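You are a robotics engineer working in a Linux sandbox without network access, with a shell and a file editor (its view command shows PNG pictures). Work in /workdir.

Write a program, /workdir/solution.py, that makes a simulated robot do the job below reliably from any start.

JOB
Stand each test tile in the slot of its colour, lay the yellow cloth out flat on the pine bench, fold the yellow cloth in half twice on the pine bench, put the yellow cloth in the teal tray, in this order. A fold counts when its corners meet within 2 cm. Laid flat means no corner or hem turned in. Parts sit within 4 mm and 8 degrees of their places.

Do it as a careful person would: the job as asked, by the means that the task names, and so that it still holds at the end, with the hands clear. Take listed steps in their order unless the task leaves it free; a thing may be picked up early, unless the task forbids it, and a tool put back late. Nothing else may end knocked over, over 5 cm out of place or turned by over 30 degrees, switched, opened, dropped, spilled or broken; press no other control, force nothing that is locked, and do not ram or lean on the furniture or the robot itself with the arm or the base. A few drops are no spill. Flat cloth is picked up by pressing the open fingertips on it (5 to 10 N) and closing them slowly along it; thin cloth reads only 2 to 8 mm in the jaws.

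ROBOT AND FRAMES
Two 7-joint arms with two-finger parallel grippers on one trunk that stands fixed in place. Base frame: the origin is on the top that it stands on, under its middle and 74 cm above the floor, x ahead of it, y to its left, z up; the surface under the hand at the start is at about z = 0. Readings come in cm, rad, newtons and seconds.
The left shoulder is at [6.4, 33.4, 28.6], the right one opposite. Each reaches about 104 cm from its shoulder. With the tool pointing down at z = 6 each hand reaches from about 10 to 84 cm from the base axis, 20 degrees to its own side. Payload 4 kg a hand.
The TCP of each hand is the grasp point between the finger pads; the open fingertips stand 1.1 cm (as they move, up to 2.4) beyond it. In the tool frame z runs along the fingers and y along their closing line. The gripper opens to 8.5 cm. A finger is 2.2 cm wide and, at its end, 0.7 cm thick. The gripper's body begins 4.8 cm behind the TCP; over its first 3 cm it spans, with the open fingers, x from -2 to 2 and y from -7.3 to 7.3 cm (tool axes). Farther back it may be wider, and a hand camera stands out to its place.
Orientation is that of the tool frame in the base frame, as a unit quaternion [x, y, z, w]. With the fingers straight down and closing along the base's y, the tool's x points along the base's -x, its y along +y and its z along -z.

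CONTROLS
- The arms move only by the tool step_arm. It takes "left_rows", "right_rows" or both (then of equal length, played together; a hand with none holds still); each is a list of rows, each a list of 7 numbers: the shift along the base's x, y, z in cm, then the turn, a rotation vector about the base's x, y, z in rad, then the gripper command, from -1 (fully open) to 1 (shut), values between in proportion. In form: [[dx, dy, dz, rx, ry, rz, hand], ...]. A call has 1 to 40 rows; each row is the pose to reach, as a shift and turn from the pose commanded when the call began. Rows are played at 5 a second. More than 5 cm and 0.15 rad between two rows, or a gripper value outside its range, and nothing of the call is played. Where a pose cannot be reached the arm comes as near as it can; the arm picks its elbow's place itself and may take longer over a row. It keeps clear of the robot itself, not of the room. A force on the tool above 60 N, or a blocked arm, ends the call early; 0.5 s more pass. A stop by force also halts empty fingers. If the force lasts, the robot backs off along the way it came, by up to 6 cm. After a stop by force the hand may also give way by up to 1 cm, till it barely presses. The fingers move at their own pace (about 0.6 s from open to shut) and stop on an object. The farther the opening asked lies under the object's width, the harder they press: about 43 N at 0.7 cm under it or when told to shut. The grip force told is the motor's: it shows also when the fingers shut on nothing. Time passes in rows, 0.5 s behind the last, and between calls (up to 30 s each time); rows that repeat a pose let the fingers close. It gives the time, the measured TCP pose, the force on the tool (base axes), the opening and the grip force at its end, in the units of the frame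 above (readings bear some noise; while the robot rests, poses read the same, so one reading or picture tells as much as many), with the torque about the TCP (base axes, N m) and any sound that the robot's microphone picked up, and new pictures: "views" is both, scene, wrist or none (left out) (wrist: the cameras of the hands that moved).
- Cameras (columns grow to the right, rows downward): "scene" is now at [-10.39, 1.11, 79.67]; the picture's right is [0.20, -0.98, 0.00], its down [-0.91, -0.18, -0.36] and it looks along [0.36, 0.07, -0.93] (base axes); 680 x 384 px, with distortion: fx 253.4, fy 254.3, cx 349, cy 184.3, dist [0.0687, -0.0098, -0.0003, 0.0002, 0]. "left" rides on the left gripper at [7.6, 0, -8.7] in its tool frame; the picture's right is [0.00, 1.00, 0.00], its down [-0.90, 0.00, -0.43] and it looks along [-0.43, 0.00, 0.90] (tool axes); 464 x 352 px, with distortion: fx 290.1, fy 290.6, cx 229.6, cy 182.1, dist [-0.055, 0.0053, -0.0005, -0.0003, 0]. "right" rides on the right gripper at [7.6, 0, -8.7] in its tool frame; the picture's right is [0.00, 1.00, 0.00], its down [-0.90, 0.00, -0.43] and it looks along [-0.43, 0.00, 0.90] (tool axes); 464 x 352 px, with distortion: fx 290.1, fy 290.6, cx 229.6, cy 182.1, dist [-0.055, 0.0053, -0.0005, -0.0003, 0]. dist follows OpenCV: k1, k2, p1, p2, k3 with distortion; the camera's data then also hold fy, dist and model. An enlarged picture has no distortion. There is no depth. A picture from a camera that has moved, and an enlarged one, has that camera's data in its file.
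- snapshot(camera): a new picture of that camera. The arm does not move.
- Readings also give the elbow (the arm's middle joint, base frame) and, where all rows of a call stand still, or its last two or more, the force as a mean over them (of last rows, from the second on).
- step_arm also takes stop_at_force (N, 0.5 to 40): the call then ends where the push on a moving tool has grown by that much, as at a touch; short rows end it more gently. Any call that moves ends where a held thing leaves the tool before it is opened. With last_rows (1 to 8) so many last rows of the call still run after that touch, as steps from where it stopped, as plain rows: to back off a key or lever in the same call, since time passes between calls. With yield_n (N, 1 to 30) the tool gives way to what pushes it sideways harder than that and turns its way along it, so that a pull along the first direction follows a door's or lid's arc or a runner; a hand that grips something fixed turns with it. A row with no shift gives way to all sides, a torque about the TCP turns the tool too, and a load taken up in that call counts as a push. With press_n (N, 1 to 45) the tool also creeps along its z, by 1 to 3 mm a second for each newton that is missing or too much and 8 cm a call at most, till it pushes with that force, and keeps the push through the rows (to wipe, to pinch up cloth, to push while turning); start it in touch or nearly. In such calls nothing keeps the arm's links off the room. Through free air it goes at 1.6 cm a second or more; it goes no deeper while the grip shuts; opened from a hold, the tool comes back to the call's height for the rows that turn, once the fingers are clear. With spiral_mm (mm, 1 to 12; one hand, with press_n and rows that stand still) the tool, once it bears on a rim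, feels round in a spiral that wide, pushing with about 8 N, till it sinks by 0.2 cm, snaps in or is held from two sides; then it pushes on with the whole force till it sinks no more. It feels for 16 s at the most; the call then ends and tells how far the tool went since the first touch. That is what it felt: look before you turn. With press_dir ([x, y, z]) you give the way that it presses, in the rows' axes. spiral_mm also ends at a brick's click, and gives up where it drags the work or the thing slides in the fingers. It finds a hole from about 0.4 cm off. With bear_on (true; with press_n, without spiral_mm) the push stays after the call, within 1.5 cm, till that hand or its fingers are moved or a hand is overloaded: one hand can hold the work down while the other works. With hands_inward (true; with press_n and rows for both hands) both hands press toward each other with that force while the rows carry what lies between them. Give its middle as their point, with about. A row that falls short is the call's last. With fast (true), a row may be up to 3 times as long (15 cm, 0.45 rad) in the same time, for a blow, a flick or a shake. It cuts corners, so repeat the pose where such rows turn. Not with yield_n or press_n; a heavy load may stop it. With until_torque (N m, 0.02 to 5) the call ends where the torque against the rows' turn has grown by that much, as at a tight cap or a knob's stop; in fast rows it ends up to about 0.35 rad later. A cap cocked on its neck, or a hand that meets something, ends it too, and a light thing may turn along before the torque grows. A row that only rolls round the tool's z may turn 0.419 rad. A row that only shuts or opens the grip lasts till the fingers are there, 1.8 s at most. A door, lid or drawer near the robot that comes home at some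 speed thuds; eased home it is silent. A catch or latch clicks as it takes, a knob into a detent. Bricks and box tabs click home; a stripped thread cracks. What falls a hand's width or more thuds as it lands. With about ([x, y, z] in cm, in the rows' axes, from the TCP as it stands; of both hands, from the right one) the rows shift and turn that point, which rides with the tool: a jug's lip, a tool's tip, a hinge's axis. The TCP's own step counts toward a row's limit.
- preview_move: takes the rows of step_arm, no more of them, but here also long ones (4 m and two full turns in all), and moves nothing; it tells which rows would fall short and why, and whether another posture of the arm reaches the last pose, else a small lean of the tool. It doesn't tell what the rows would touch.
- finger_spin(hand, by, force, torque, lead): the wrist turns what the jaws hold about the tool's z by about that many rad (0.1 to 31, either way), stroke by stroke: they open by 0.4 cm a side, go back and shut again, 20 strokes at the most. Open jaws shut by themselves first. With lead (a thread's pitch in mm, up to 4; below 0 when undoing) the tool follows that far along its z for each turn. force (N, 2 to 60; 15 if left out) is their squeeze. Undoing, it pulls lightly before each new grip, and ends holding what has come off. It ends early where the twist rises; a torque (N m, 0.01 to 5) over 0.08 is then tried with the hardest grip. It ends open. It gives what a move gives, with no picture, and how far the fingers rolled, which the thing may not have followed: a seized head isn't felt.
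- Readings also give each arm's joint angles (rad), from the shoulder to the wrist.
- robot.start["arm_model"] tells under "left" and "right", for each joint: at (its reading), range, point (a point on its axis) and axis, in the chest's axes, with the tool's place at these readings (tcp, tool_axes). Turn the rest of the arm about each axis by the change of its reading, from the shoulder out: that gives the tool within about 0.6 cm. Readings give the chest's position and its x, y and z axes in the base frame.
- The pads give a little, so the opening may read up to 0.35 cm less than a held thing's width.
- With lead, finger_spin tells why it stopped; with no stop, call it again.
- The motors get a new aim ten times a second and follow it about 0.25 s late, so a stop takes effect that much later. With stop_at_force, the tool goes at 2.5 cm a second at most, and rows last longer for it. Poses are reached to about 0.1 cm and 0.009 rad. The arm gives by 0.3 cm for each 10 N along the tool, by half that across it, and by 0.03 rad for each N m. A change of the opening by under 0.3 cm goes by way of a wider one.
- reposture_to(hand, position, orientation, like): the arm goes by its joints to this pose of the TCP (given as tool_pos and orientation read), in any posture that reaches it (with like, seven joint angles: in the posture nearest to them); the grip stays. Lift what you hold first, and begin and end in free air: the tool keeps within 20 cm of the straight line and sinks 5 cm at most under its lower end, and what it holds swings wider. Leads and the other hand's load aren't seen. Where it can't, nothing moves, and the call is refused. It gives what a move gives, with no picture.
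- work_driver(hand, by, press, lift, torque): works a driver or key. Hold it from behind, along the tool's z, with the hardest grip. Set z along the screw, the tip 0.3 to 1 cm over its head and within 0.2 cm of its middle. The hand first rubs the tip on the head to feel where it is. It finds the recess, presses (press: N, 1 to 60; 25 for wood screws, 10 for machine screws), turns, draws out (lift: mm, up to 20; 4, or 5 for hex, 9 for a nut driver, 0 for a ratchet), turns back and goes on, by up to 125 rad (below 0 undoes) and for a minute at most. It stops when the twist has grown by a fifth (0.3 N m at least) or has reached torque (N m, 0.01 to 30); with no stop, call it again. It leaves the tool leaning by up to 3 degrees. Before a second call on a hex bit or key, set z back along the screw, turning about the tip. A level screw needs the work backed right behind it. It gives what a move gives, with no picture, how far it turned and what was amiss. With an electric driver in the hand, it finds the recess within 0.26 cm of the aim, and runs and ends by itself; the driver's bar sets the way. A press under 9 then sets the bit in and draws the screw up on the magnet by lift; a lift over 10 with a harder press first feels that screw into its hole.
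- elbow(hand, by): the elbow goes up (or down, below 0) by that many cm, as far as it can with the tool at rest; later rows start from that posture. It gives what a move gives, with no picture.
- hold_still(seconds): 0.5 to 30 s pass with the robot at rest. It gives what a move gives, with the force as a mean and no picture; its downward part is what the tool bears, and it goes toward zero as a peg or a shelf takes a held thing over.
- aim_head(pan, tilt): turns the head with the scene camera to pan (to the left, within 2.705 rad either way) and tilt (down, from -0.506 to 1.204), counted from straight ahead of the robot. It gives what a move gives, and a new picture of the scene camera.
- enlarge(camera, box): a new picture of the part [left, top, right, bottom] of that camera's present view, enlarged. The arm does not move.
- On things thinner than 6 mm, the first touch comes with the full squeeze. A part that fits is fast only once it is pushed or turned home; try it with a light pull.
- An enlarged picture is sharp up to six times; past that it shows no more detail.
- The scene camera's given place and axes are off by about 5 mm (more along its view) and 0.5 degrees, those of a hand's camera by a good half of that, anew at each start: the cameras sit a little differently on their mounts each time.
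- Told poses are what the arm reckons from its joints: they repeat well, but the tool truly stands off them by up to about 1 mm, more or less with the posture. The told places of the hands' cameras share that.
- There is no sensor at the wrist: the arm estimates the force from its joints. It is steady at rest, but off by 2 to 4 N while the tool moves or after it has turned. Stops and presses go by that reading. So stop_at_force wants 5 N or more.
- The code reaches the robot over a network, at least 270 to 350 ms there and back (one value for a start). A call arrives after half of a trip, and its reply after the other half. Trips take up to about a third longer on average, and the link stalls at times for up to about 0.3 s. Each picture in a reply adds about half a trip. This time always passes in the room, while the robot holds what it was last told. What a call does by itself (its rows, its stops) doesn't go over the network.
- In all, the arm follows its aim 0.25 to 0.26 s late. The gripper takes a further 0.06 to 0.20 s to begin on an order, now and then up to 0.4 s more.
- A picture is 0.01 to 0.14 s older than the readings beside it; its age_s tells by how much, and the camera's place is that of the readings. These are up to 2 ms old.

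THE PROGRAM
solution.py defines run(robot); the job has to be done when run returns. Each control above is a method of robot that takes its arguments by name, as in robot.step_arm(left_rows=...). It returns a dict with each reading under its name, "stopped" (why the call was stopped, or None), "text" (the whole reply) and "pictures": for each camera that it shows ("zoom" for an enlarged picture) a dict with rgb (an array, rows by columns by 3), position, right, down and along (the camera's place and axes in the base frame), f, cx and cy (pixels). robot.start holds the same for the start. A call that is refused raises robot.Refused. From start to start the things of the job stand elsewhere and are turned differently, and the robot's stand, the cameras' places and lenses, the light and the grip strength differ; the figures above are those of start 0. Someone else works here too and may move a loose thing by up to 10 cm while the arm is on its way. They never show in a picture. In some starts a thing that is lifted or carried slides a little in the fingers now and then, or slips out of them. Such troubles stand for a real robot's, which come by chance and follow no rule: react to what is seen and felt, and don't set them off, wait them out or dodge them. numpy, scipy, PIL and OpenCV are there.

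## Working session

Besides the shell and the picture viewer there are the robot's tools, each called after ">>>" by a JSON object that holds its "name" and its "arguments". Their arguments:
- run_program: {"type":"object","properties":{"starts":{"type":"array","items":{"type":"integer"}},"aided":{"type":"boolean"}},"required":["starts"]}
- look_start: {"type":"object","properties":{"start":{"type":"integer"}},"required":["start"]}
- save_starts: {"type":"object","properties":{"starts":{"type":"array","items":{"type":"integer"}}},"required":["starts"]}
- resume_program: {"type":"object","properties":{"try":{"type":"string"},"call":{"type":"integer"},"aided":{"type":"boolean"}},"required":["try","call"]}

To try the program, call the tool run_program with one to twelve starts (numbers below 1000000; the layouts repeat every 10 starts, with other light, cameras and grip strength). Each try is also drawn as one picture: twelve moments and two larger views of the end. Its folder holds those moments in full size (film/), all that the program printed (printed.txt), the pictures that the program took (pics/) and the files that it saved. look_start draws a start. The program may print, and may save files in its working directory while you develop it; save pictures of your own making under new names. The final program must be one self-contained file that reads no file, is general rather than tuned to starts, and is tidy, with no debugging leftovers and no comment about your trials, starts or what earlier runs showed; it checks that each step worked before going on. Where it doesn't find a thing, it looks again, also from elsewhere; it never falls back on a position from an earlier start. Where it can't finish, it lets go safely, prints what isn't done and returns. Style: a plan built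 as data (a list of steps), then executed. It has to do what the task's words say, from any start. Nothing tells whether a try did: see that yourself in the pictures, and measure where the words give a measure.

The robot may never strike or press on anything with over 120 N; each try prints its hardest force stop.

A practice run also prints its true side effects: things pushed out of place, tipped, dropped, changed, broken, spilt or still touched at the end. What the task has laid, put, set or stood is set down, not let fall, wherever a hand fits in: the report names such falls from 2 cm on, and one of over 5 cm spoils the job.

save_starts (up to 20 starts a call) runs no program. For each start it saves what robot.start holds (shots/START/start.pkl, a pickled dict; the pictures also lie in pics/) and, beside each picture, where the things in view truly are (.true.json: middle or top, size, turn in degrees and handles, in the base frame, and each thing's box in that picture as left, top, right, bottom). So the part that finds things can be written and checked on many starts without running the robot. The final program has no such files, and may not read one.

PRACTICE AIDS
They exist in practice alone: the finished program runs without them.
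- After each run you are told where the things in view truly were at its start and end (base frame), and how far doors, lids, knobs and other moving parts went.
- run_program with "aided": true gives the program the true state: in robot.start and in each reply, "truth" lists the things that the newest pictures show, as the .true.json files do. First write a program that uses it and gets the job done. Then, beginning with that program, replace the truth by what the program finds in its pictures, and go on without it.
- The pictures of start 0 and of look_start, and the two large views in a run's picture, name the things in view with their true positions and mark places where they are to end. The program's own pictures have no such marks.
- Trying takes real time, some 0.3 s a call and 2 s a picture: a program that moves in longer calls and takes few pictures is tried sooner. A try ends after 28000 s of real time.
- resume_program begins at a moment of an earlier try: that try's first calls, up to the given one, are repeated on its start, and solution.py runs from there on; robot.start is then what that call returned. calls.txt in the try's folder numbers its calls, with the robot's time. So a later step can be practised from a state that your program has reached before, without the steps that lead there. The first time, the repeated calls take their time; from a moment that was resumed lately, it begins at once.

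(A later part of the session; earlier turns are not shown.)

```bash
cd /workdir; cat src/30_shape.py src/40_parts.py src/50_job.py src/55_tiles.py
```

```text
# ---------------------------------------------------------------- the cloth's outline

SIDE = 27.6


def stretch(cloth, index, start, end):
    """The outline from start to end, in cm along it from its point of this index."""
    steps = np.arange(start / cloth.CELL, end / cloth.CELL, np.sign(end - start)).astype(int)
    return cloth.outline[(index + steps) % len(cloth.outline)]


def line_through(points):
    """Middle, direction and roughness of a run of points."""
    middle = points.mean(0)
    way = np.linalg.svd(points - middle, full_matrices=False)[2][0]
    return middle, way * np.sign(way @ (points[-1] - points[0])), float(np.std((points - middle) @ across(way)))


class Landmark:
    """A point of the outline, the lines that leave it, and how like a true corner it looks."""

    def __init__(self, cloth, index):
        self.index, self.at = index % len(cloth.outline), cloth.outline[index % len(cloth.outline)]
        a, self.forward, rough_a = line_through(stretch(cloth, index, 0.8, 5))
        b, self.backward, rough_b = line_through(stretch(cloth, index, -0.8, -5))
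        angle = (heading(self.backward) - heading(self.forward)) % (2 * PI)
        if 0.8 < angle < 2.2:
            meeting = a + self.forward * np.linalg.solve(np.c_[self.forward, -self.backward], b - a)[0]
            self.at = meeting if length(meeting - self.at) < 0.9 else self.at
        inside = [self.at + u * self.forward + v * self.backward
                  for u, v in itertools.product(np.arange(0.7, 5, 0.5), repeat=2) if u + v < 6.5]
        square = np.exp(-((angle - PI / 2) / 0.33) ** 2 - (max(rough_a, rough_b) / 0.25) ** 2)
        smooth = np.exp(-(cloth.unevenness(inside) / 0.07) ** 2)
        self.trueness = max(square * (0.55 + 0.45 * smooth), np.interp(angle, [1.1, 2.0], [0.4, 0]))


def corners_of(cloth):
    outline, reach = cloth.outline, int(2 / cloth.CELL)
    ahead, behind = np.roll(outline, -reach, 0) - outline, outline - np.roll(outline, reach, 0)
    turn = wrap(np.arctan2(ahead[:, 1], ahead[:, 0]) - np.arctan2(behind[:, 1], behind[:, 0]))
    sharpest = np.max([np.roll(turn, shift) for shift in range(-reach, reach + 1)], 0)
    return [Landmark(cloth, index) for index in np.flatnonzero((turn == sharpest) & (turn > 0.5))]


def flank_end(cloth, corner, sign):
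    """Where the outline stops running straight on from a corner."""
    flank = stretch(cloth, corner.index, 0, sign * SIDE)
    count = 10
    while count < len(flank) and np.abs((flank[:count] - flank[0]) @ across(unit(flank[count] - flank[0]))).max() < 0.7:
        count += 2
    return Landmark(cloth, corner.index + sign * (count - 10))


def straightness(cloth, start, end):
    """Near one where the outline runs straight from start to end, else near zero."""
    run = (end.index - start.index) % len(cloth.outline) * cloth.CELL
    inward = (stretch(cloth, start.index, 0, run) - start.at) @ across(unit(end.at - start.at))
    return np.exp(-(inward.min() / 2) ** 2 - (inward.max() / 3) ** 2)


def pairs_of(cloth, doubtful):
    """Pairs of places to hold, best first, as (merit, straightness, one, other); a whole hem is best."""
    corners = corners_of(cloth)
    pairs = list(itertools.combinations(corners, 2))
    pairs += [(corner, flank_end(cloth, corner, sign)) for corner in corners for sign in (1, -1)]
    rated = []
    for a, b in pairs:
        span, trueness = length(b.at - a.at), np.sort([a.trueness, b.trueness])
        if span > 14:
            straight = max(straightness(cloth, a, b), straightness(cloth, b, a))
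            hem = straight * np.interp(span, [14, 22, 26, SIDE + 0.8, SIDE + 2], [0.3, 0.55, 1, 1, 0])
            merit = trueness @ [0.6, 1] + hem * (0.3 + trueness[1]) + 0.5 * min(span, 24) / 24
            merit -= 0.25 * sum(length(end.at - spot) < 6 for spot in doubtful for end in (a, b))
            rated.append((merit, straight, a, b))
    return sorted(rated, key=lambda pair: -pair[0])


def misfit(cloth):
    """How far the outline stays short of its rectangle: at the corners, and along the sides."""
    middle, axis, sizes = cloth.rectangle()
    local = (cloth.outline - middle) @ np.c_[axis, across(axis)]
    corners = [np.linalg.norm(local - sizes / 2 * signs, axis=1).min()
               for signs in itertools.product((1, -1), repeat=2)]
    return max(corners), float((sizes / 2 - np.abs(local)).min(1).max())


# ---------------------------------------------------------------- the rest and the tiles

TILE_COLOURS = ('green', 'red', 'cream', 'blue')
TILE_WIDTH, TILE_THICKNESS = 6.0, 1.6
BOARD_Z, SLOT_FLOOR_Z, REST_Z = 0.9, 2.1, 3.7
NEAREST_X, BENCH_EDGE_X = 18.0, 57.5
MARKS_APART, SLOT_PITCH, REST_SIZE = 8.25, 4.6, np.array([19.6, 9.6])


def marks_in(picture):
    """The patches that have the size of a slot's colour mark, as (colour, pixel, place)."""
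    marks, clear = [], unobstructed(picture)
    for colour in TILE_COLOURS:
        for pixels in blobs(picture, colour, 12):
            points = on_plane(picture, pixels, REST_Z).astype(np.float32)
            narrow, wide = sorted(cv2.minAreaRect(points)[1])
            blur = 2.5 * length(picture['position'] - np.r_[points[0], REST_Z]) / picture['f']
            if 1.0 - blur < narrow < 1.6 and 2.05 - blur < wide < 2.7 and clear[pixels[:, 1], pixels[:, 0]].all():
                marks.append((colour, project(picture, np.r_[points.mean(0), REST_Z]), points.mean(0)))
    return marks


class Rest:
    """The slotted rest: its middle, the heading of its row of slots and their colours in order."""

    def __init__(self, middle, angle, order):
        self.middle, self.angle, self.order = np.asarray(middle, float), angle, order

    def slot(self, colour):
        return self.middle + toward(self.angle) * SLOT_PITCH * (self.order.index(colour) - 1.5)

    def mark(self, colour, side):
        return self.slot(colour) + across(toward(self.angle)) * side * MARKS_APART / 2

    def footprint(self, margin):
        axis = toward(self.angle)
        signs = np.array(list(itertools.product((1, -1), repeat=2)))
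        return self.middle + (signs * (REST_SIZE / 2 + margin)) @ np.array([axis, across(axis)])

    def covers(self, spot, margin):
        axis = toward(self.angle)
        return (np.abs([(spot - self.middle) @ axis, (spot - self.middle) @ across(axis)]) < REST_SIZE / 2 + margin).all()

    def matches(self, marks, within):
        return [(colour, side, pixel, place) for colour, pixel, place in marks for side in (1, -1)
                if length(place - self.mark(colour, side)) < within]

    def fitted(self, matches):
        def errors(v):
            rest = Rest(v[:2], v[2], self.order)
            return np.concatenate([rest.mark(colour, side) - place for colour, side, _, place in matches])

        v = least_squares(errors, np.r_[self.middle, self.angle], loss='soft_l1', f_scale=0.05).x
        return Rest(v[:2], v[2], self.order)


def rests_through(picture, marks, order):
    """The rests that pairs of marks allow: of one slot or, on the camera's side, of two slots."""
    for (colour, _, a), (other, _, b) in itertools.permutations(marks, 2):
        if colour == other and abs(length(b - a) - MARKS_APART) < 0.7:
            angle = heading(across(b - a))
            for colours in [order] if order else itertools.permutations(TILE_COLOURS):
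                yield Rest((a + b) / 2 - toward(angle) * SLOT_PITCH * (colours.index(colour) - 1.5), angle, colours)
        elif order and abs(length(b - a) - SLOT_PITCH * (order.index(other) - order.index(colour))) < 0.7 and colour != other:
            row = unit(b - a)
            side = across(row) * np.sign(across(row) @ (picture['position'][:2] - a))
            yield Rest(a - side * MARKS_APART / 2 - row * SLOT_PITCH * (order.index(colour) - 1.5), heading(row), order)


def rest_in(picture, known=None):
    """The rest that most marks in the picture agree on, with those marks; None if too few do."""
    marks, order = marks_in(picture), known and known.order
    rests = [known] * (known is not None) + list(rests_through(picture, marks, order))
    rest, matches = max(((rest, rest.matches(marks, 0.8)) for rest in rests), key=lambda found: len(found[1]), default=(None, []))
    enough = len(matches) >= 3 if known else len({match[0] for match in matches}) == 4
    return (rest.fitted(matches), matches) if enough else None


def camera_error(views, rest):
    """How the camera sits off its told place, from views (picture, matched marks) of one rest."""
    def errors(v):
        found = Rest(v[6:8], v[8], rest.order)
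        misses = [project(corrected(picture, v[:6]), [np.r_[found.mark(colour, side), REST_Z] for colour, side, _, _ in matches])
                  - [match[2] for match in matches] for picture, matches in views]
        return np.r_[np.concatenate(misses).ravel() / 0.6, v[:3] / 0.25, v[3:6] / 0.004]

    fit = least_squares(errors, np.r_[np.zeros(6), rest.middle, rest.angle], loss='soft_l1', x_scale='jac')
    return fit.x[:6] if np.median(np.abs(fit.fun[:-6])) < 1.5 and length(fit.x[:3]) < 1.2 else None


class Tile:
    """A tile as a box: the middle and heading of its top face, that face's height and its depth."""

    def __init__(self, middle, angle, top):
        self.middle, self.angle, self.top = np.asarray(middle, float), angle, top
        self.standing = top > TILE_WIDTH - 0.5
        self.depth, self.height = (TILE_THICKNESS, TILE_WIDTH) if self.standing else (TILE_WIDTH, TILE_THICKNESS)

    def points(self, shares, z):
        axis = toward(self.angle)
        xy = self.middle + (np.asarray(shares) * [TILE_WIDTH / 2, self.depth / 2]) @ np.array([axis, across(axis)])
        return np.c_[xy, np.full(len(xy), z)]

    def silhouette(self, picture):
        square = [(1, 1), (1, -1), (-1, -1), (-1, 1)]
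        box = np.vstack([self.points(square, z) for z in (self.top, self.top - self.height)])
        pixels = project(picture, box)
        return pixels[cv2.convexHull(pixels.astype(np.float32), returnPoints=False)[:, 0]]


def fit_tile(picture, pixels, top, ground, marks, sides_show):
    """The box whose top face lies within a patch that lies within its silhouette, and the misfit."""
    mask = np.zeros(picture['rgb'].shape[:2], np.uint8)
    mask[pixels[:, 1], pixels[:, 0]] = 1
    edge = max(cv2.findContours(mask, cv2.RETR_EXTERNAL, cv2.CHAIN_APPROX_NONE)[0], key=len)[:, 0]
    cv2.drawContours(mask, [edge], 0, 1, -1)
    outside = cv2.distanceTransform(np.uint8((mask == 0) & unobstructed(picture)), cv2.DIST_L2, 5)
    for mark in marks:
        clear = np.linalg.norm(on_plane(picture, edge, REST_Z) - mark, axis=1) > 1.6
        edge = edge[clear] if clear.sum() > 20 else edge
    edge = edge[np.linspace(0, len(edge) - 1, 60).astype(int)].astype(float)
    run = np.linspace(-1, 1, 9)
    rim = np.array([(a, b) for a in run for b in run if max(abs(a), abs(b)) == 1])

    def errors(v):
        tile = Tile(v[:2], v[2], top)
        face, hull = project(picture, tile.points(rim, top)), tile.silhouette(picture)
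        sides = np.roll(hull, -1, 0) - hull
        normals = np.c_[sides[:, 1], -sides[:, 0]] / (np.linalg.norm(sides, axis=1)[:, None] + 1e-9)
        beyond = ((edge[:, None] - hull) * normals).sum(2).max(1) + 1
        foot = project(picture, tile.points(rim[::3], max(top - tile.height, ground)))
        bare = [map_coordinates(outside, points.T[::-1], order=1, mode='nearest') for points in (face, foot)]
        return np.r_[bare[0], 0.5 * sides_show * bare[1], np.maximum(beyond, 0)]

    points = on_plane(picture, pixels, top)
    guesses = [np.r_[spot, angle] for angle in np.arange(12) * PI / 12
               for spot in (points.mean(0), on_plane(picture, pixels.mean(0), top * 0.7))]
    guesses.sort(key=lambda v: np.abs(errors(v)).sum())
    fits = [least_squares(errors, v, loss='soft_l1', x_scale=[1, 1, 0.3], max_nfev=25) for v in guesses[:3]]
    fit = min(fits, key=lambda fit: fit.cost)
    scale = length(picture['position'] - np.r_[fit.x[:2], top]) / picture['f']
    return Tile(fit.x[:2], fit.x[2], top), float(np.sqrt(np.mean(fit.fun ** 2)) * scale)


def tile_in(picture, colour, rest, near, within):
    """The tile of this colour that fits the picture best within a distance of a spot, or None."""
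    marks, found = [rest.mark(colour, side) for side in (1, -1)], []
    for pixels in blobs(picture, colour, 60)[:8]:
        points = on_plane(picture, pixels, REST_Z + 1).astype(np.float32)
        spot = points.mean(0)
        if 4.5 < max(cv2.minAreaRect(points)[1]) < 17 and length(spot - near) < within and NEAREST_X < spot[0] < BENCH_EDGE_X + 2:
            if rest.covers(spot, 0):
                tops = [SLOT_FLOOR_Z + TILE_WIDTH, REST_Z + TILE_WIDTH, REST_Z + TILE_THICKNESS]
            else:
                tops = [BOARD_Z + TILE_WIDTH, TILE_WIDTH, BOARD_Z + TILE_THICKNESS, TILE_THICKNESS]
            for rank, top in enumerate(tops):
                tile, misfit = fit_tile(picture, pixels, top, REST_Z * rest.covers(spot, 0), marks, colour != 'cream')
                found.append((misfit + (0.1 if rest.covers(spot, 0) else 0.025) * min(rank, 1), tile))
                if misfit < 0.05:
                    break
    misfit, tile = min(found, key=lambda fit: fit[0], default=(np.inf, None))
    return tile if misfit < 0.25 else None


# ---------------------------------------------------------------- the bench

WORK_X, SURVEY_HEIGHT, HOVER_Z = 41.0, 54, 8.0
TRAY_HALF, TRAY_RIM_Z, TRAY_FLOOR_Z, LANE = 9.5, 2.5, 0.4, 40
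THINGS = {'cloth': ('yellow', 0.2, 60), 'tray': ('teal', TRAY_RIM_Z, 120)}


class Job:
    """The robot and what it has learnt about the bench."""

    def __init__(self, robot):
        self.rig = Rig(robot)
        scene = self.rig.picture('scene')
        self.last_seen = {thing: glimpse(scene, colour, z) for thing, (colour, z, _) in THINGS.items()}
        self.tile_hints = [spot for colour in ('red', 'green') if (spot := glimpse(scene, colour, REST_Z)) is not None]
        self.rest = self.tiles_at = self.place = self.tray_home = None

    def aside(self, hand, y):
        """A pose in which the hand leaves the bench round y to the other one."""
        p = pose([WORK_X + 2, y] + 32 * OUTWARD[hand], 22, self.rig.aim[hand][3], gap=4)
        easy = easy_yaw(hand, p)
        return eased(hand, altered(p, yaw=np.clip(p[3], easy - 1.6, easy + 1.6)))

    def find(self, thing, yaws=None):
        """Look at a thing from above, and along the bench if it is not where it was last seen."""
        colour, z, least = THINGS[thing]
        spots = [self.last_seen[thing]] * (self.last_seen[thing] is not None)
        spots += [np.array([WORK_X - 5, y]) for y in (-25, 5, -55)]
        for spot in spots:
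            for height in (SURVEY_HEIGHT, SURVEY_HEIGHT, SURVEY_HEIGHT + 6):
                spot = np.array([np.clip(spot[0], 30, 46), spot[1]])
                picture = self.rig.look(spot, height, yaws, self.aside('left', spot[1]))
                patch = Patch(picture, colour, spot, z)
                if patch.area < least:
                    break
                spot = self.last_seen[thing] = patch.middle
                if patch.whole:
                    return patch
        raise Trouble(f'the {thing} is not to be seen')

    def hover(self, grips, patch, slack):
        """Bring the hands over their grips; tell whether the thing still lies as it was seen."""
        goals = {hand: altered(grip, z=HOVER_Z + patch.z) for hand, grip in grips.items()}
        for hand in set(HANDS) - set(grips):
            goals[hand] = self.aside(hand, grips[OTHER[hand]][1])
        return (self.rig.travel(goals, hold=1, views='wrist')
                and all(patch.unmoved(self.rig.picture(hand), slack) for hand in grips))

    def overhang(self, p):
        """How far the low parts of a hand reach over the things to the left of the free lane."""
        if self.place is None:
            return 0.0
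        balls, radii = p[:3] + rotation(p).apply(HAND_BALLS[:, :3]), HAND_BALLS[:, 3]
        return (balls[:, 1] + radii - self.place[1] - LANE / 2)[balls[:, 2] - radii < 12].max(initial=0)

    def let_go(self, hands, gap=4.0):
        aims = {hand: altered(self.rig.aim[hand], gap=max(gap, self.rig.aim[hand][6])) for hand in hands}
        self.rig.move({hand: [p, p, p, altered(p, z=max(p[2], HOVER_Z + 2))] for hand, p in aims.items()})


def slide_tray(job, tray, goal):
    """Take the tray by its rim and slide it until its middle is at the goal."""
    rig = job.rig
    for _ in range(4):
        middle, axis, _ = tray.rectangle()
        if length(goal - middle) < 2:
            return
        grip = pose(middle - across(axis) * (TRAY_HALF - 0.2), 1.0, heading(axis) + PI, gap=3.4)
        if job.hover({'right': grip}, tray, 2.0) and rig.move({'right': grip}, step=2.5):
            rig.move({'right': altered(grip, gap=0)}, hold=2)
            if rig.gap('right') > 0.1:
                end = altered(grip, xy=grip[:2] + goal - middle, gap=0)
                arrived = rig.move({'right': end}, step=2.2)
                job.last_seen['tray'] = middle + rig.aim['right'][:2] - grip[:2]
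                if arrived and rig.gap('right') > 0.1:
                    return job.let_go(['right'], 2.5)
        job.let_go(['right'], 2.5)
        tray = job.find('tray')
    raise Trouble('the tray does not slide')


def make_room(job):
    """Slide the tray to the right until the cloth has room beside it."""
    tray = job.find('tray', [PI])
    home = tray.rectangle()[0]
    others = Patch(tray.picture, 'blue', tray.origin + tray.HALF, 1.0)
    taken = cv2.morphologyEx(np.uint8(others.raw & others.seen), cv2.MORPH_OPEN, disc(4))
    taken[cv2.dilate(tray.mask, disc(12)) > 0] = 0
    taken = others.origin + np.argwhere(taken)[:, ::-1] * others.CELL
    taken = taken[np.abs(taken[:, 0] - WORK_X) < SIDE / 2]
    if job.rest is not None:
        taken = np.vstack([taken, job.rest.footprint(2.5)])
    high = taken[taken[:, 1] > home[1], 1].min(initial=home[1] + LANE - TRAY_HALF)
    low = taken[taken[:, 1] < home[1], 1].max(initial=-np.inf)
    parked = min(home[1], max(high - LANE - TRAY_HALF, low + TRAY_HALF + 1.5))
    job.place, job.tray_home = np.array([WORK_X, (high + parked + TRAY_HALF) / 2]), home
    slide_tray(job, tray, np.array([home[0], parked]))


def return_tray(job):
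    slide_tray(job, job.find('tray'), job.tray_home)


# ---------------------------------------------------------------- placing the tiles

TILE_GRIP_DEPTH, TILE_GAP = 2.6, 3.4
TILE_HANG = TILE_WIDTH - TILE_GRIP_DEPTH


def find_rest(job):
    """Find the rest and, from views of it from three sides, how the right camera sits."""
    rig = job.rig
    for y in [hint[1] + 6 for hint in job.tile_hints[:1]] + [-70, -40, -90, -10]:
        views, spot = [], np.array([WORK_X, y])
        for yaw, height in ((0, 42), (PI, 36), (PI / 2, 29)):
            picture = rig.look(spot, height, [yaw], job.aside('left', spot[1] + 50))
            found = rest_in(picture, job.rest)
            if found:
                job.rest, spot = found[0], found[0].middle
                views.append((picture, found[1]))
        error = camera_error(views, job.rest) if len(views) > 1 else None
        if error is not None:
            rig.camera_error = error
            job.rest = (rest_in(corrected(views[-1][0], error), job.rest) or [job.rest])[0]
            return
    raise Trouble('the rest with its slots is not to be seen')


def rest_unmoved(job, picture, least):
    return len(job.rest.matches(marks_in(picture), 0.35)) >= least


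def tile_yaw(angle):
    """The yaw that closes the fingers across a tile of this heading."""
    return PI / 2 + wrap(angle - PI / 2, PI)


def survey_tile(job, colour):
    """Look at the rest and round it until the tile is seen."""
    for height, turn in ((38, 0), (50, 0), (44, PI / 2), (44, -PI / 2)):
        spot = job.rest.middle + (job.tiles_at - job.rest.middle) / 2 if job.tiles_at is not None else job.rest.middle
        picture = job.rig.look(spot, height + 6 * (job.tiles_at is None), [tile_yaw(job.rest.angle + PI / 2) + turn])
        found = rest_in(picture, job.rest)
        if not found:
            continue
        if len(found[1]) >= 6 or not rest_unmoved(job, picture, 3):
            job.rest = found[0]
        tile = tile_in(picture, colour, job.rest, job.rest.middle, 27)
        if tile:
            return tile
    raise Trouble(f'the {colour} tile is not to be seen')


def is_seated(rest, colour, tile):
    return (abs(tile.top - SLOT_FLOOR_Z - TILE_WIDTH) < 0.1 and length(tile.middle - rest.slot(colour)) < 0.5
            and abs(wrap(tile.angle - rest.angle - PI / 2, PI)) < 0.14)


def holds_tile(rig):
    return abs(rig.gap('right') - TILE_THICKNESS) < 0.45


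def pick_tile(job, colour, tile):
    """Look again from just above a standing tile and grip its top; give the grip, or None."""
    rig = job.rig
    above = pose(tile.middle, tile.top + 5, tile_yaw(tile.angle), gap=OPEN)
    if not rig.move({'right': above}, hold=2, views='wrist'):
        return None
    near = tile_in(rig.picture('right'), colour, job.rest, tile.middle, 6)
    if not near or not near.standing or length(near.middle - tile.middle) > 1.5:
        return None
    grip = pose(near.middle, near.top - TILE_GRIP_DEPTH, tile_yaw(near.angle), gap=TILE_GAP)
    rig.move({'right': [altered(grip, z=near.top + z) for z in (4.5, 4, 3, 2, 1)]})
    if rig.move({'right': grip}, step=0.9):
        rig.move({'right': altered(grip, gap=0)}, hold=1)
        if holds_tile(rig):
            return altered(grip, gap=0)
    job.let_go(['right'], TILE_GAP)
    return None


def lower_tile(rig, floor):
    """Lower the held tile until it bears; tell whether it came down to the floor."""
    rig.move({'right': altered(rig.aim['right'], z=floor + TILE_HANG - 0.2)}, step=0.5, stop_at_force=8)
    return rig.measured('right')[2] < floor + TILE_HANG + 0.5


def seat_tile(job, colour, grip):
    """Carry the held tile over the others and lower it into its slot, or else put it back."""
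    rig, rest = job.rig, job.rest
    over = SLOT_FLOOR_Z + TILE_WIDTH + 0.6 + TILE_HANG
    above = pose(rest.slot(colour), REST_Z + 0.7 + TILE_HANG, tile_yaw(rest.angle + PI / 2))
    rig.move({'right': [altered(grip, z=over), altered(grip, z=over + 0.1), altered(above, z=over + 0.1),
                        altered(above, z=over)]}, step=2.2, hold=1, views='wrist')
    if holds_tile(rig):
        if rest_unmoved(job, rig.picture('right'), 2):
            rig.move({'right': above}, step=1.5)
            if lower_tile(rig, SLOT_FLOOR_Z):
                return job.let_go(['right'], 2.6)
        rig.move({'right': [altered(rig.aim['right'], z=over), altered(grip, z=over), altered(grip, z=grip[2] + 1.2)]}, step=2.2)
        lower_tile(rig, grip[2] - TILE_HANG)
    job.let_go(['right'], TILE_GAP)


def place_tile(job, colour):
    for _ in range(6):
        tile = survey_tile(job, colour)
        if is_seated(job.rest, colour, tile):
            return
        if not tile.standing:
            raise Trouble(f'the {colour} tile lies flat')
        if job.tiles_at is None:
            job.tiles_at = tile.middle
        grip = pick_tile(job, colour, tile)
        if grip is not None:
            seat_tile(job, colour, grip)
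    raise Trouble(f'the {colour} tile does not go into its slot')
```

```bash
cd /workdir; cat src/60_cloth.py src/65_fold.py src/70_plan.py
```

```text
# ---------------------------------------------------------------- spreading the cloth

PINCH_GAP, RELEASE_Z, HEAP_X = 4.0, 2.5, 25.0
LAY_X = {1: (18.0, 50.5), -1: (55.0, 23.0)}


def holds(rig, hands):
    return all(rig.gap(hand) > 0.1 for hand in hands)


def pinch(job, grips, force=9, steps=4, shifts=None):
    """Press the open fingertips on the cloth, close them along it and raise the ridge a little."""
    rig, shifts = job.rig, shifts or {hand: np.zeros(2) for hand in grips}
    low = {hand: altered(p, z=p[2] + 0.5 - tip_shortfall(p[6]) + length(p[4:6])) for hand, p in grips.items()}
    if rig.move(low, step=2.5):
        shares = np.r_[np.ones(5), np.linspace(1, 0, steps + 1)]
        rig.play({hand: [altered(p, xy=p[:2] + shifts[hand] * (1 - share), gap=p[6] * share) for share in shares]
                  for hand, p in low.items()}, press_n=force)
        rig.move({hand: [altered(rig.aim[hand], z=rig.aim[hand][2] + rise, gap=0) for rise in (0.05, 0.1, 0.15, 0.8, 2.2)]
                  for hand in grips})
        if holds(rig, grips):
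            return True
    job.let_go(grips)
    return False


def ways_through(stations):
    return {hand: [eased(hand, station[hand]) for station in stations] for hand in stations[0]}


def carry(rig, stations, step=4.0, **options):
    """Move the holding hands through stations, each a pose for every one of them."""
    return rig.move(ways_through(stations), step=step, despite_loss=True, **options)


def swing(start, end, heights):
    """Stations that turn and shift a pair of hands together from start to end."""
    (a, b), (c, d) = ([poses[hand][:2] for hand in HANDS] for poses in (start, end))
    stations = []
    for share, z in zip(np.linspace(0, 1, len(heights)), heights):
        half = toward(heading(a - b) + share * wrap(heading(c - d) - heading(a - b))) / 2
        half *= length(a - b) + share * (length(c - d) - length(a - b))
        middle = (a + b + share * (c + d - a - b)) / 2
        stations.append({hand: altered(start[hand] + share * (end[hand] - start[hand]), middle + side * half, z)
                         for side, hand in zip((1, -1), HANDS)})
    return stations


def release(rig, hands, way):
    """Open the fingers while they move on, so that the held ridge drops forward."""
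    now = {hand: rig.aim[hand] for hand in hands}
    rig.move({hand: [altered(p, xy=p[:2] + way * on, z=p[2] + up, gap=4.5)
                     for on, up in ((0.1, 0), (0.4, 0), (0.8, 0.1), (1.5, 0.5), (2.5, 5))] for hand, p in now.items()})


def grip_options(hand, xy, closing, gap, lean=(0, 0)):
    """Poses that close along a direction, as (cost, pose); they lean across that direction only."""
    options, side = [], across(closing)
    for half_turns in range(-3, 4):
        p = pose(xy, 0, heading(side) + half_turns * PI, side * (side @ lean), gap)
        if abs(p[3] - easy_yaw(hand, xy)) < PI:
            p = eased(hand, p, side, 0.4)
            options.append((strain(hand, p) + 2 * length(p[4:6]), p))
    return options


def footing(cloth, spot, closing):
    """The place nearest to the spot at which both fingertips stand on the cloth, or None."""
    places = spot + np.mgrid[-6:6:0.2, -6:6:0.2].reshape(2, -1).T
    tips = [closing * side * PINCH_GAP / 2 + across(closing) * end * 0.8 for side in (1, -1) for end in (1, -1)]
    places = places[np.all([cloth.depth(places + tip) > 0.85 for tip in tips], 0)]
    return places[np.linalg.norm(places - spot, axis=1).argmin()] if len(places) else None


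def grips_near(job, cloth, hand, spot, closings, lean=(0, 0)):
    """Grips of a hand near a spot of the cloth, as (cost, pose)."""
    return [(cost + 0.5 * length(place - spot) + 0.3 * job.overhang(p) + 0.15 * abs(p[3] - job.rig.aim[hand][3]), p)
            for closing in closings if (place := footing(cloth, spot, closing)) is not None
            for cost, p in grip_options(hand, place, closing, PINCH_GAP, lean)]


def splay(span):
    """How far two hands lean apart to hold this near together."""
    return np.interp(span, [9, 14], [0.22, 0])


class Hold:
    """A grip of both hands on the cloth, and the way along x in which they lay it out."""

    def __init__(self, job, cloth, grips, taut):
        left, right = (grips[hand][:2] for hand in HANDS)
        self.grips, self.taut, self.line, self.span = grips, taut, unit(left - right), length(left - right)
        self.turn, self.y = wrap(PI / 2 - heading(self.line)), job.place[1]
        self.way = 1 if (cloth.middle - right) @ across(self.line) > -1.5 else -1
        self.hang = SIDE if taut and self.span > 21 else SIDE + 4.5

    def shifts(self):
        """How the hands move while they close, so that they do not pull against each other."""
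        return {hand: -side * self.line * abs(across(toward(self.grips[hand][3])) @ self.line) * PINCH_GAP / 2
                for side, hand in zip((1, -1), HANDS)}

    def laying(self, span):
        """The stations from the cloth hanging to its lying on the bench."""
        return [{hand: pose([np.interp(share, [0, 1], LAY_X[self.way]), self.y] + OUTWARD[hand] * span / 2, z,
                            grip[3] + self.turn, [self.way * lean, 0] + OUTWARD[hand] * splay(span))
                 for hand, grip in self.grips.items()}
                for share, z, lean in ((0, self.hang, 0.45), (0.45, self.hang / 2 + 1, 0.35),
                                       (0.9, RELEASE_Z + 0.5, 0.05), (1, RELEASE_Z, 0))]

    def lifting(self, held, span):
        return swing(held, self.laying(span)[0], (9, 18, self.hang - 4, self.hang))

    def feasible(self, rig):
        above = [{hand: altered(p, z=max(p[2], TRAVEL_Z)) for hand, p in poses.items()} for poses in (rig.aim, self.grips)]
        rest = ways_through(self.lifting(self.grips, self.span) + self.laying(self.span)[1:])
        return rig.reaches({hand: [above[0][hand], above[1][hand], altered(self.grips[hand], z=1), *rest[hand]] for hand in HANDS})


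def holds_at(job, cloth, marks, taut):
    """The holds at two landmarks that suit the arms, easiest first."""
    found = []
    for left, right in (marks, marks[::-1]):
        line, span = unit(left.at - right.at), length(left.at - right.at) - 4
        turn = wrap(PI / 2 - heading(line))
        if abs(turn) > 2:
            continue
        choices = []
        for side, hand, mark in zip((1, -1), HANDS, (left, right)):
            closings = [mark.forward, mark.backward] + ([line, across(line)] if mark.trueness < 0.6 else [])
            choices.append([])
            for cost, p in grips_near(job, cloth, hand, mark.at, closings, side * line * splay(span)):
                end = pose(job.place + OUTWARD[hand] * (span if taut else SIDE + 4) / 2, RELEASE_Z, p[3] + turn)
                cost += strain(hand, eased(hand, end)) + 0.3 * job.overhang(end) + LENGTHWISE * abs(across(toward(p[3])) @ line)
                choices[-1].append((cost, p))
        for (left_cost, left_grip), (right_cost, right_grip) in itertools.product(*choices):
            hold = Hold(job, cloth, {'left': left_grip, 'right': right_grip}, taut)
            cost = left_cost + right_cost + 0.5 * abs(turn)
            if cost < 14:
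                found.append((cost + crowding(left_grip, right_grip) + crowding(*hold.laying(hold.span)[-1].values()), hold))
    return [hold for cost, hold in sorted(found, key=lambda hold: hold[0]) if cost < 14]


def plan_hold(job, cloth, doubtful):
    """The most promising hold that the arms can reach, or None."""
    for merit, straight, *marks in pairs_of(cloth, doubtful)[:8]:
        for hold in holds_at(job, cloth, marks, straight > 0.6)[:2] if merit > 0.8 else []:
            if hold.feasible(job.rig):
                return hold
    return None


def lay_by_hold(rig, hold):
    """Lift the cloth, draw it taut between the hands and lay it down by dragging it along x."""
    held = {hand: rig.aim[hand] for hand in HANDS}
    span = length(held['left'][:2] - held['right'][:2])
    if carry(rig, hold.lifting(held, span)) and not hold.taut and holds(rig, HANDS):
        span = max(span, SIDE + 5)
        if not carry(rig, hold.laying(span)[:1], step=0.3, stop_at_force=6):
            span = abs(rig.aim['left'][1] - rig.aim['right'][1]) - 0.8
    carry(rig, hold.laying(span), step=2.6)
    release(rig, HANDS, np.array([hold.way, 0]))


def plan_point(job, cloth, spot, closings):
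    """The easiest grip of the right hand near a spot, or else in the middle of the cloth."""
    options = (grips_near(job, cloth, 'right', spot, closings)
               or grips_near(job, cloth, 'right', cloth.deepest(), [toward(angle) for angle in np.arange(4) * PI / 4]))
    if not options:
        raise Trouble('there is no place on the cloth for the fingertips')
    return {'right': min(options, key=lambda option: option[0] + 0.5 * abs(option[1][3] - PI))[1]}


def lay_by_point(job, y):
    """Let the cloth hang from the right hand and drag it out along y, so that a corner trails."""
    rig, held = job.rig, job.rig.aim['right']
    stations = [{'right': pose((HEAP_X, y + on), z, held[3], (0.4 * lean, -lean))}
                for on, z, lean in ((10, 32, 0.3), (23, 38, 0.45), (3, 19, 0.3), (-13, RELEASE_Z + 0.5, 0), (-16, RELEASE_Z, 0))]
    rig.move({'left': job.aside('left', y + 15)})
    carry(rig, [{'right': altered(held, z=18)}] + stations[:2])
    carry(rig, stations[2:], step=2.8)
    release(rig, ['right'], np.array([0, -1]))
    job.last_seen['cloth'] = np.array([HEAP_X, y])


def clear_tray(job):
    """Where the cloth reaches to the tray, lift that part over the rim and lay the cloth aside."""
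    for _ in range(5):
        cloth = job.find('cloth')
        tray = Patch(cloth.picture, 'teal', cloth.middle, TRAY_RIM_Z / 2)
        if tray.area < 30 or (apart := cdist(cloth.outline, tray.outline).min(1)).min() > 2:
            return
        tip = cloth.outline[apart.argmin()]
        away = unit(cloth.middle - tip)
        grips = plan_point(job, cloth, tip + 4.2 * away, [across(away)])
        if job.hover(grips, cloth, 2.0) and pinch(job, grips):
            carry(job.rig, [{'right': altered(grips['right'], xy=tip + away * on, z=z, gap=0)}
                            for on, z in ((2, 3.5), (-1, 6), (-1.5, 12), (4, 14))], step=1.8)
            lay_by_point(job, cloth.middle[1] + 2)
    raise Trouble('the cloth does not come clear of the tray')


def tug(job, cloth, way):
    """Press on the two corners that face this way along x and draw the cloth smooth by them."""
    rig, (middle, axis, sizes) = job.rig, cloth.rectangle()
    inner = cloth.origin + np.argwhere(cloth.depths > 1.5)[:, ::-1] * cloth.CELL
    spots = {hand: inner[(inner @ (way * axis + side * across(axis))).argmax()] for side, hand in zip((1, -1), HANDS)}
    reach = np.clip(way * (WORK_X - 3 - middle[0]) + 3, 3, 8)
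    tips, ends = {}, {}
    for side, hand in zip((1, -1), HANDS):
        end = middle + way * axis * (sizes[0] / 2 - 1.5 + reach) + side * across(axis) * (SIDE / 2 - 1.1)
        tips[hand] = eased(hand, pose(spots[hand], 0, PI))
        ends[hand] = eased(hand, altered(tips[hand], xy=end))
    if job.hover(tips, cloth, 1.0) and rig.move({hand: altered(p, z=0.6 + length(p[4:6])) for hand, p in tips.items()}, step=2.5):
        shares = np.r_[np.zeros(5), np.linspace(0, 1, int(reach / 0.7) + 3), 1]
        rig.play({hand: [altered(p + share * (ends[hand] - p), z=rig.aim[hand][2]) for share in shares] for hand, p in tips.items()},
                 press_n=7, press_dir=[0, 0, -1])
    rig.move({hand: altered(rig.aim[hand], z=HOVER_Z) for hand in HANDS})


def lies_flat(cloth, slack=0.0):
    corner, side = misfit(cloth)
    return np.abs(cloth.rectangle()[2] - SIDE).max() < 0.7 + slack and corner < 1.1 + slack and side < 1.0 + slack


def spread_cloth(job):
    doubtful, tugs, areas = [], [], []
    for attempt in range(MAXTRY):
        cloth = job.find('cloth')
        if lies_flat(cloth, 0.02 * attempt):
            return cloth
        opened = cloth.area / SIDE ** 2
        if tugs and opened > 0.78:
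            tug(job, cloth, tugs.pop(0))
            continue
        areas.append(opened)
        stuck = len(areas) > 4 and max(areas[-4:]) < min(0.6, areas[-5] + 0.03)
        hold = None if stuck else plan_hold(job, cloth, doubtful)
        if hold:
            grips = hold.grips
        else:
            corner = max(corners_of(cloth), key=lambda mark: mark.trueness - sum(length(mark.at - spot) < 6 for spot in doubtful))
            grips, areas = plan_point(job, cloth, corner.at, [corner.forward, corner.backward]), []
        if not (job.hover(grips, cloth, 1.2 if opened > 0.6 else 3.0) and pinch(job, grips, shifts=hold and hold.shifts())):
            doubtful += [grip[:2] for grip in grips.values()]
            continue
        if hold:
            lay_by_hold(job.rig, hold)
            job.last_seen['cloth'], tugs = job.place + [4 * hold.way - 3, 0], [-hold.way, hold.way][::TUG_ORDER]
        else:
            lay_by_point(job, job.place[1])
        doubtful = [job.rig.aim[hand][:2] for hand in grips]
    raise Trouble('the cloth does not come to lie flat')


# ---------------------------------------------------------------- folding and stowing

FOLD1_WAY, AHEAD, PACKET_X = toward(np.radians(50)), np.array([1.0, 0]), 26.0
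FOLD2_GAP, FOLD2_FORCE, FOLD2_STEPS, FOLD2_INSET = 7.0, 10, 6, 2.4
WHOLE, STRIP, PACKET = np.array([SIDE, SIDE]), np.array([SIDE / 2, SIDE]), np.array([SIDE / 2, SIDE / 2])


def lay_by_crease(rig, end, way, drop):
    """Lift a held crease until the cloth hangs by drop, then drag it down along way to the poses end."""
    def station(on, z):
        lean = AHEAD * np.interp(end['right'][0] + way[0] * on, [15, 33], [0.6, 0])
        return {hand: altered(p, xy=p[:2] + way * on, z=z, lean=p[4:6] + lean) for hand, p in end.items()}

    held, back, low = {hand: rig.aim[hand] for hand in end}, -drop - 2.5, end['right'][2]
    top, stations = drop + 2.5 + low, [{hand: altered(p, z=drop * 0.7) for hand, p in held.items()}]
    if len(end) == 2:
        stations += swing(held, station(back, 0), [top] * 4)
    else:
        stations += [{hand: altered(p, z=top) for hand, p in held.items()}, station(back, top)]
    arrived = carry(rig, stations, step=2.5, hold=2)
    arrived &= carry(rig, [station(back + 0.5, top - 2), station(back + drop * 0.45, drop * 0.65 + low / 2),
                           station(back + drop * 0.85, drop * 0.2 + low), station(0, low)], step=1.5)
    arrived &= holds(rig, end)
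    release(rig, end, way)
    return arrived


def turned(grips, turn, middle, z):
    """The shut grips, turned together about their middle and put with it at a new place."""
    centre, matrix = np.mean([p[:2] for p in grips.values()], 0), np.c_[toward(turn), across(toward(turn))]
    return {hand: altered(p, middle + matrix @ (p[:2] - centre), z, p[3] + turn, matrix @ p[4:6], 0)
            for hand, p in grips.items()}


def first_crease(job, cloth):
    """Grips at the middles of the side hems; the strip is laid aslant, where both arms reach across it."""
    middle, axis, sizes = cloth.rectangle()
    grips = {hand: eased(hand, pose(middle + side * across(axis) * (sizes[1] / 2 - 1.9), 0, heading(axis) + PI / 2, gap=4.5),
                         across(axis), 0.3) for side, hand in zip((1, -1), HANDS)}
    return grips, axis, FOLD1_WAY, job.place + [0, 4], 9, 4


def second_crease(job, cloth):
    """Grips across the strip; the hand at its open side stands upright to gather both layers."""
    middle, axis, sizes = cloth.rectangle()
    side = axis if sizes[0] < sizes[1] else across(axis)
    side, half = side * np.sign(side @ FOLD1_WAY), sizes.min() / 2
    grips = {'left': pose(middle + side * (half - 1.8), 0, heading(side) + PI, side * 0.35, FOLD2_GAP),
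             'right': pose(middle - side * (half - FOLD2_INSET), 0, heading(side), gap=FOLD2_GAP)}
    return grips, -across(side), AHEAD, np.array([PACKET_X, job.place[1] + 5]), FOLD2_FORCE, FOLD2_STEPS


def has_shape(cloth, sizes):
    spare = np.sort(cloth.rectangle()[2]) - sizes
    return spare.max() < 1.3 and spare.min() > -2.2 and misfit(cloth)[0] < 2.6


def expect(cloth, sizes):
    if not has_shape(cloth, sizes):
        raise Askew('the cloth does not lie square')
    return cloth


def fold(job, crease, before, after):
    """Fold the cloth in half by lifting its middle line and laying it down again."""
    for _ in range(4):
        cloth = expect(job.find('cloth'), before)
        grips, axis, way, place, force, steps = crease(job, cloth)
        if job.hover(grips, cloth, 1.0) and pinch(job, grips, force, steps):
            gap = grips['right'][6]
            end = turned(grips, wrap(heading(way) - heading(axis)), place + way * (SIDE / 4 - gap / 2), 1.0)
            job.last_seen['cloth'] = place
            if not lay_by_crease(job.rig, end, way, SIDE / 2 - gap / 2):
                raise Askew('the cloth slipped while it was folded')
            return expect(job.find('cloth'), after)
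    raise Askew('the fingers do not get hold of the cloth')


def stow(job):
    """Take the folded cloth by its last crease and lay it into the tray."""
    for _ in range(4):
        goal, way, _ = job.find('tray').rectangle()
        cloth = expect(job.find('cloth'), PACKET)
        middle, axis, sizes = cloth.rectangle()
        side, crease, half = across(axis), middle + axis * sizes[0] / 2, sizes[1] / 2
        depth, shift, force = (0.9, -2.25, 8) if STOW != 1 else (2.9, 0, 12)
        grips = {'left': pose(crease - depth * axis + side * (half - 1.8), 0.3, heading(side) + PI, side * 0.3, 4.5),
                 'right': pose(crease - depth * axis - side * (half - 2.0), 0.3, heading(side), -side * 0.05, 4.5)}
        if STOW == 2:
            grips = {'right': pose(crease - depth * axis, 0.3, heading(side), gap=4.5)}
        if job.hover(grips, cloth, 1.0) and pinch(job, grips, force, 5, {hand: axis * shift for hand in grips}):
            end = turned(grips, heading(way) - heading(axis), goal + way * (3.6 if STOW != 1 else 1.8), 2.6)
            job.last_seen['cloth'] = goal
            if not lay_by_crease(job.rig, end, way, sizes[0] - (3.0 if STOW != 1 else 5.0)):
                raise Askew('the cloth slipped on its way to the tray')
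            cloth = expect(job.find('cloth'), PACKET)
            if np.abs((cloth.outline - goal) @ np.c_[way, across(way)]).max() > TRAY_HALF:
                raise Askew('the cloth does not lie within the tray')
            return
    raise Askew('the fingers do not get hold of the folded cloth')


# ---------------------------------------------------------------- the plan

MAKE_ROOM, SPREAD = 'free the cloth from the tray', 'lay the cloth out flat'
# Each step: what it does, its action and arguments, and the step to go back to if the cloth ends askew.
PLAN = [
    ('find the rest', find_rest, (), None),
    *((f'stand the {colour} tile in its slot', place_tile, (colour,), None) for colour in TILE_COLOURS),
    (MAKE_ROOM, clear_tray, (), None),
    ('slide the tray aside', make_room, (), None),
    (SPREAD, spread_cloth, (), None),
    ('fold the cloth in half', fold, (first_crease, WHOLE, STRIP), SPREAD),
    ('fold the cloth in half again', fold, (second_crease, STRIP, PACKET), SPREAD),
    ('slide the tray back', return_tray, (), None),
    ('put the cloth in the tray', stow, (), MAKE_ROOM),
]
MOST_SETBACKS = 5


def withdraw(job):
    """Open the hands and take them up and apart."""
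    job.let_go(HANDS)
    job.rig.part()


def run(robot):
    job, names, index, setbacks = Job(robot), [step[0] for step in PLAN], 0, 0
    while index < len(PLAN):
        name, action, arguments, back_to = PLAN[index]
        try:
            action(job, *arguments)
            index += 1
        except (Trouble, robot.Refused) as trouble:
            print(f'Could not {name}: {trouble}.')
            setbacks += 1
            if not isinstance(trouble, Askew) or setbacks > MOST_SETBACKS:
                break
            index = names.index(back_to)
    withdraw(job)
    print('Not done: ' + '; '.join(names[index:]) + '.' if index < len(PLAN) else 'The job is done.')
```

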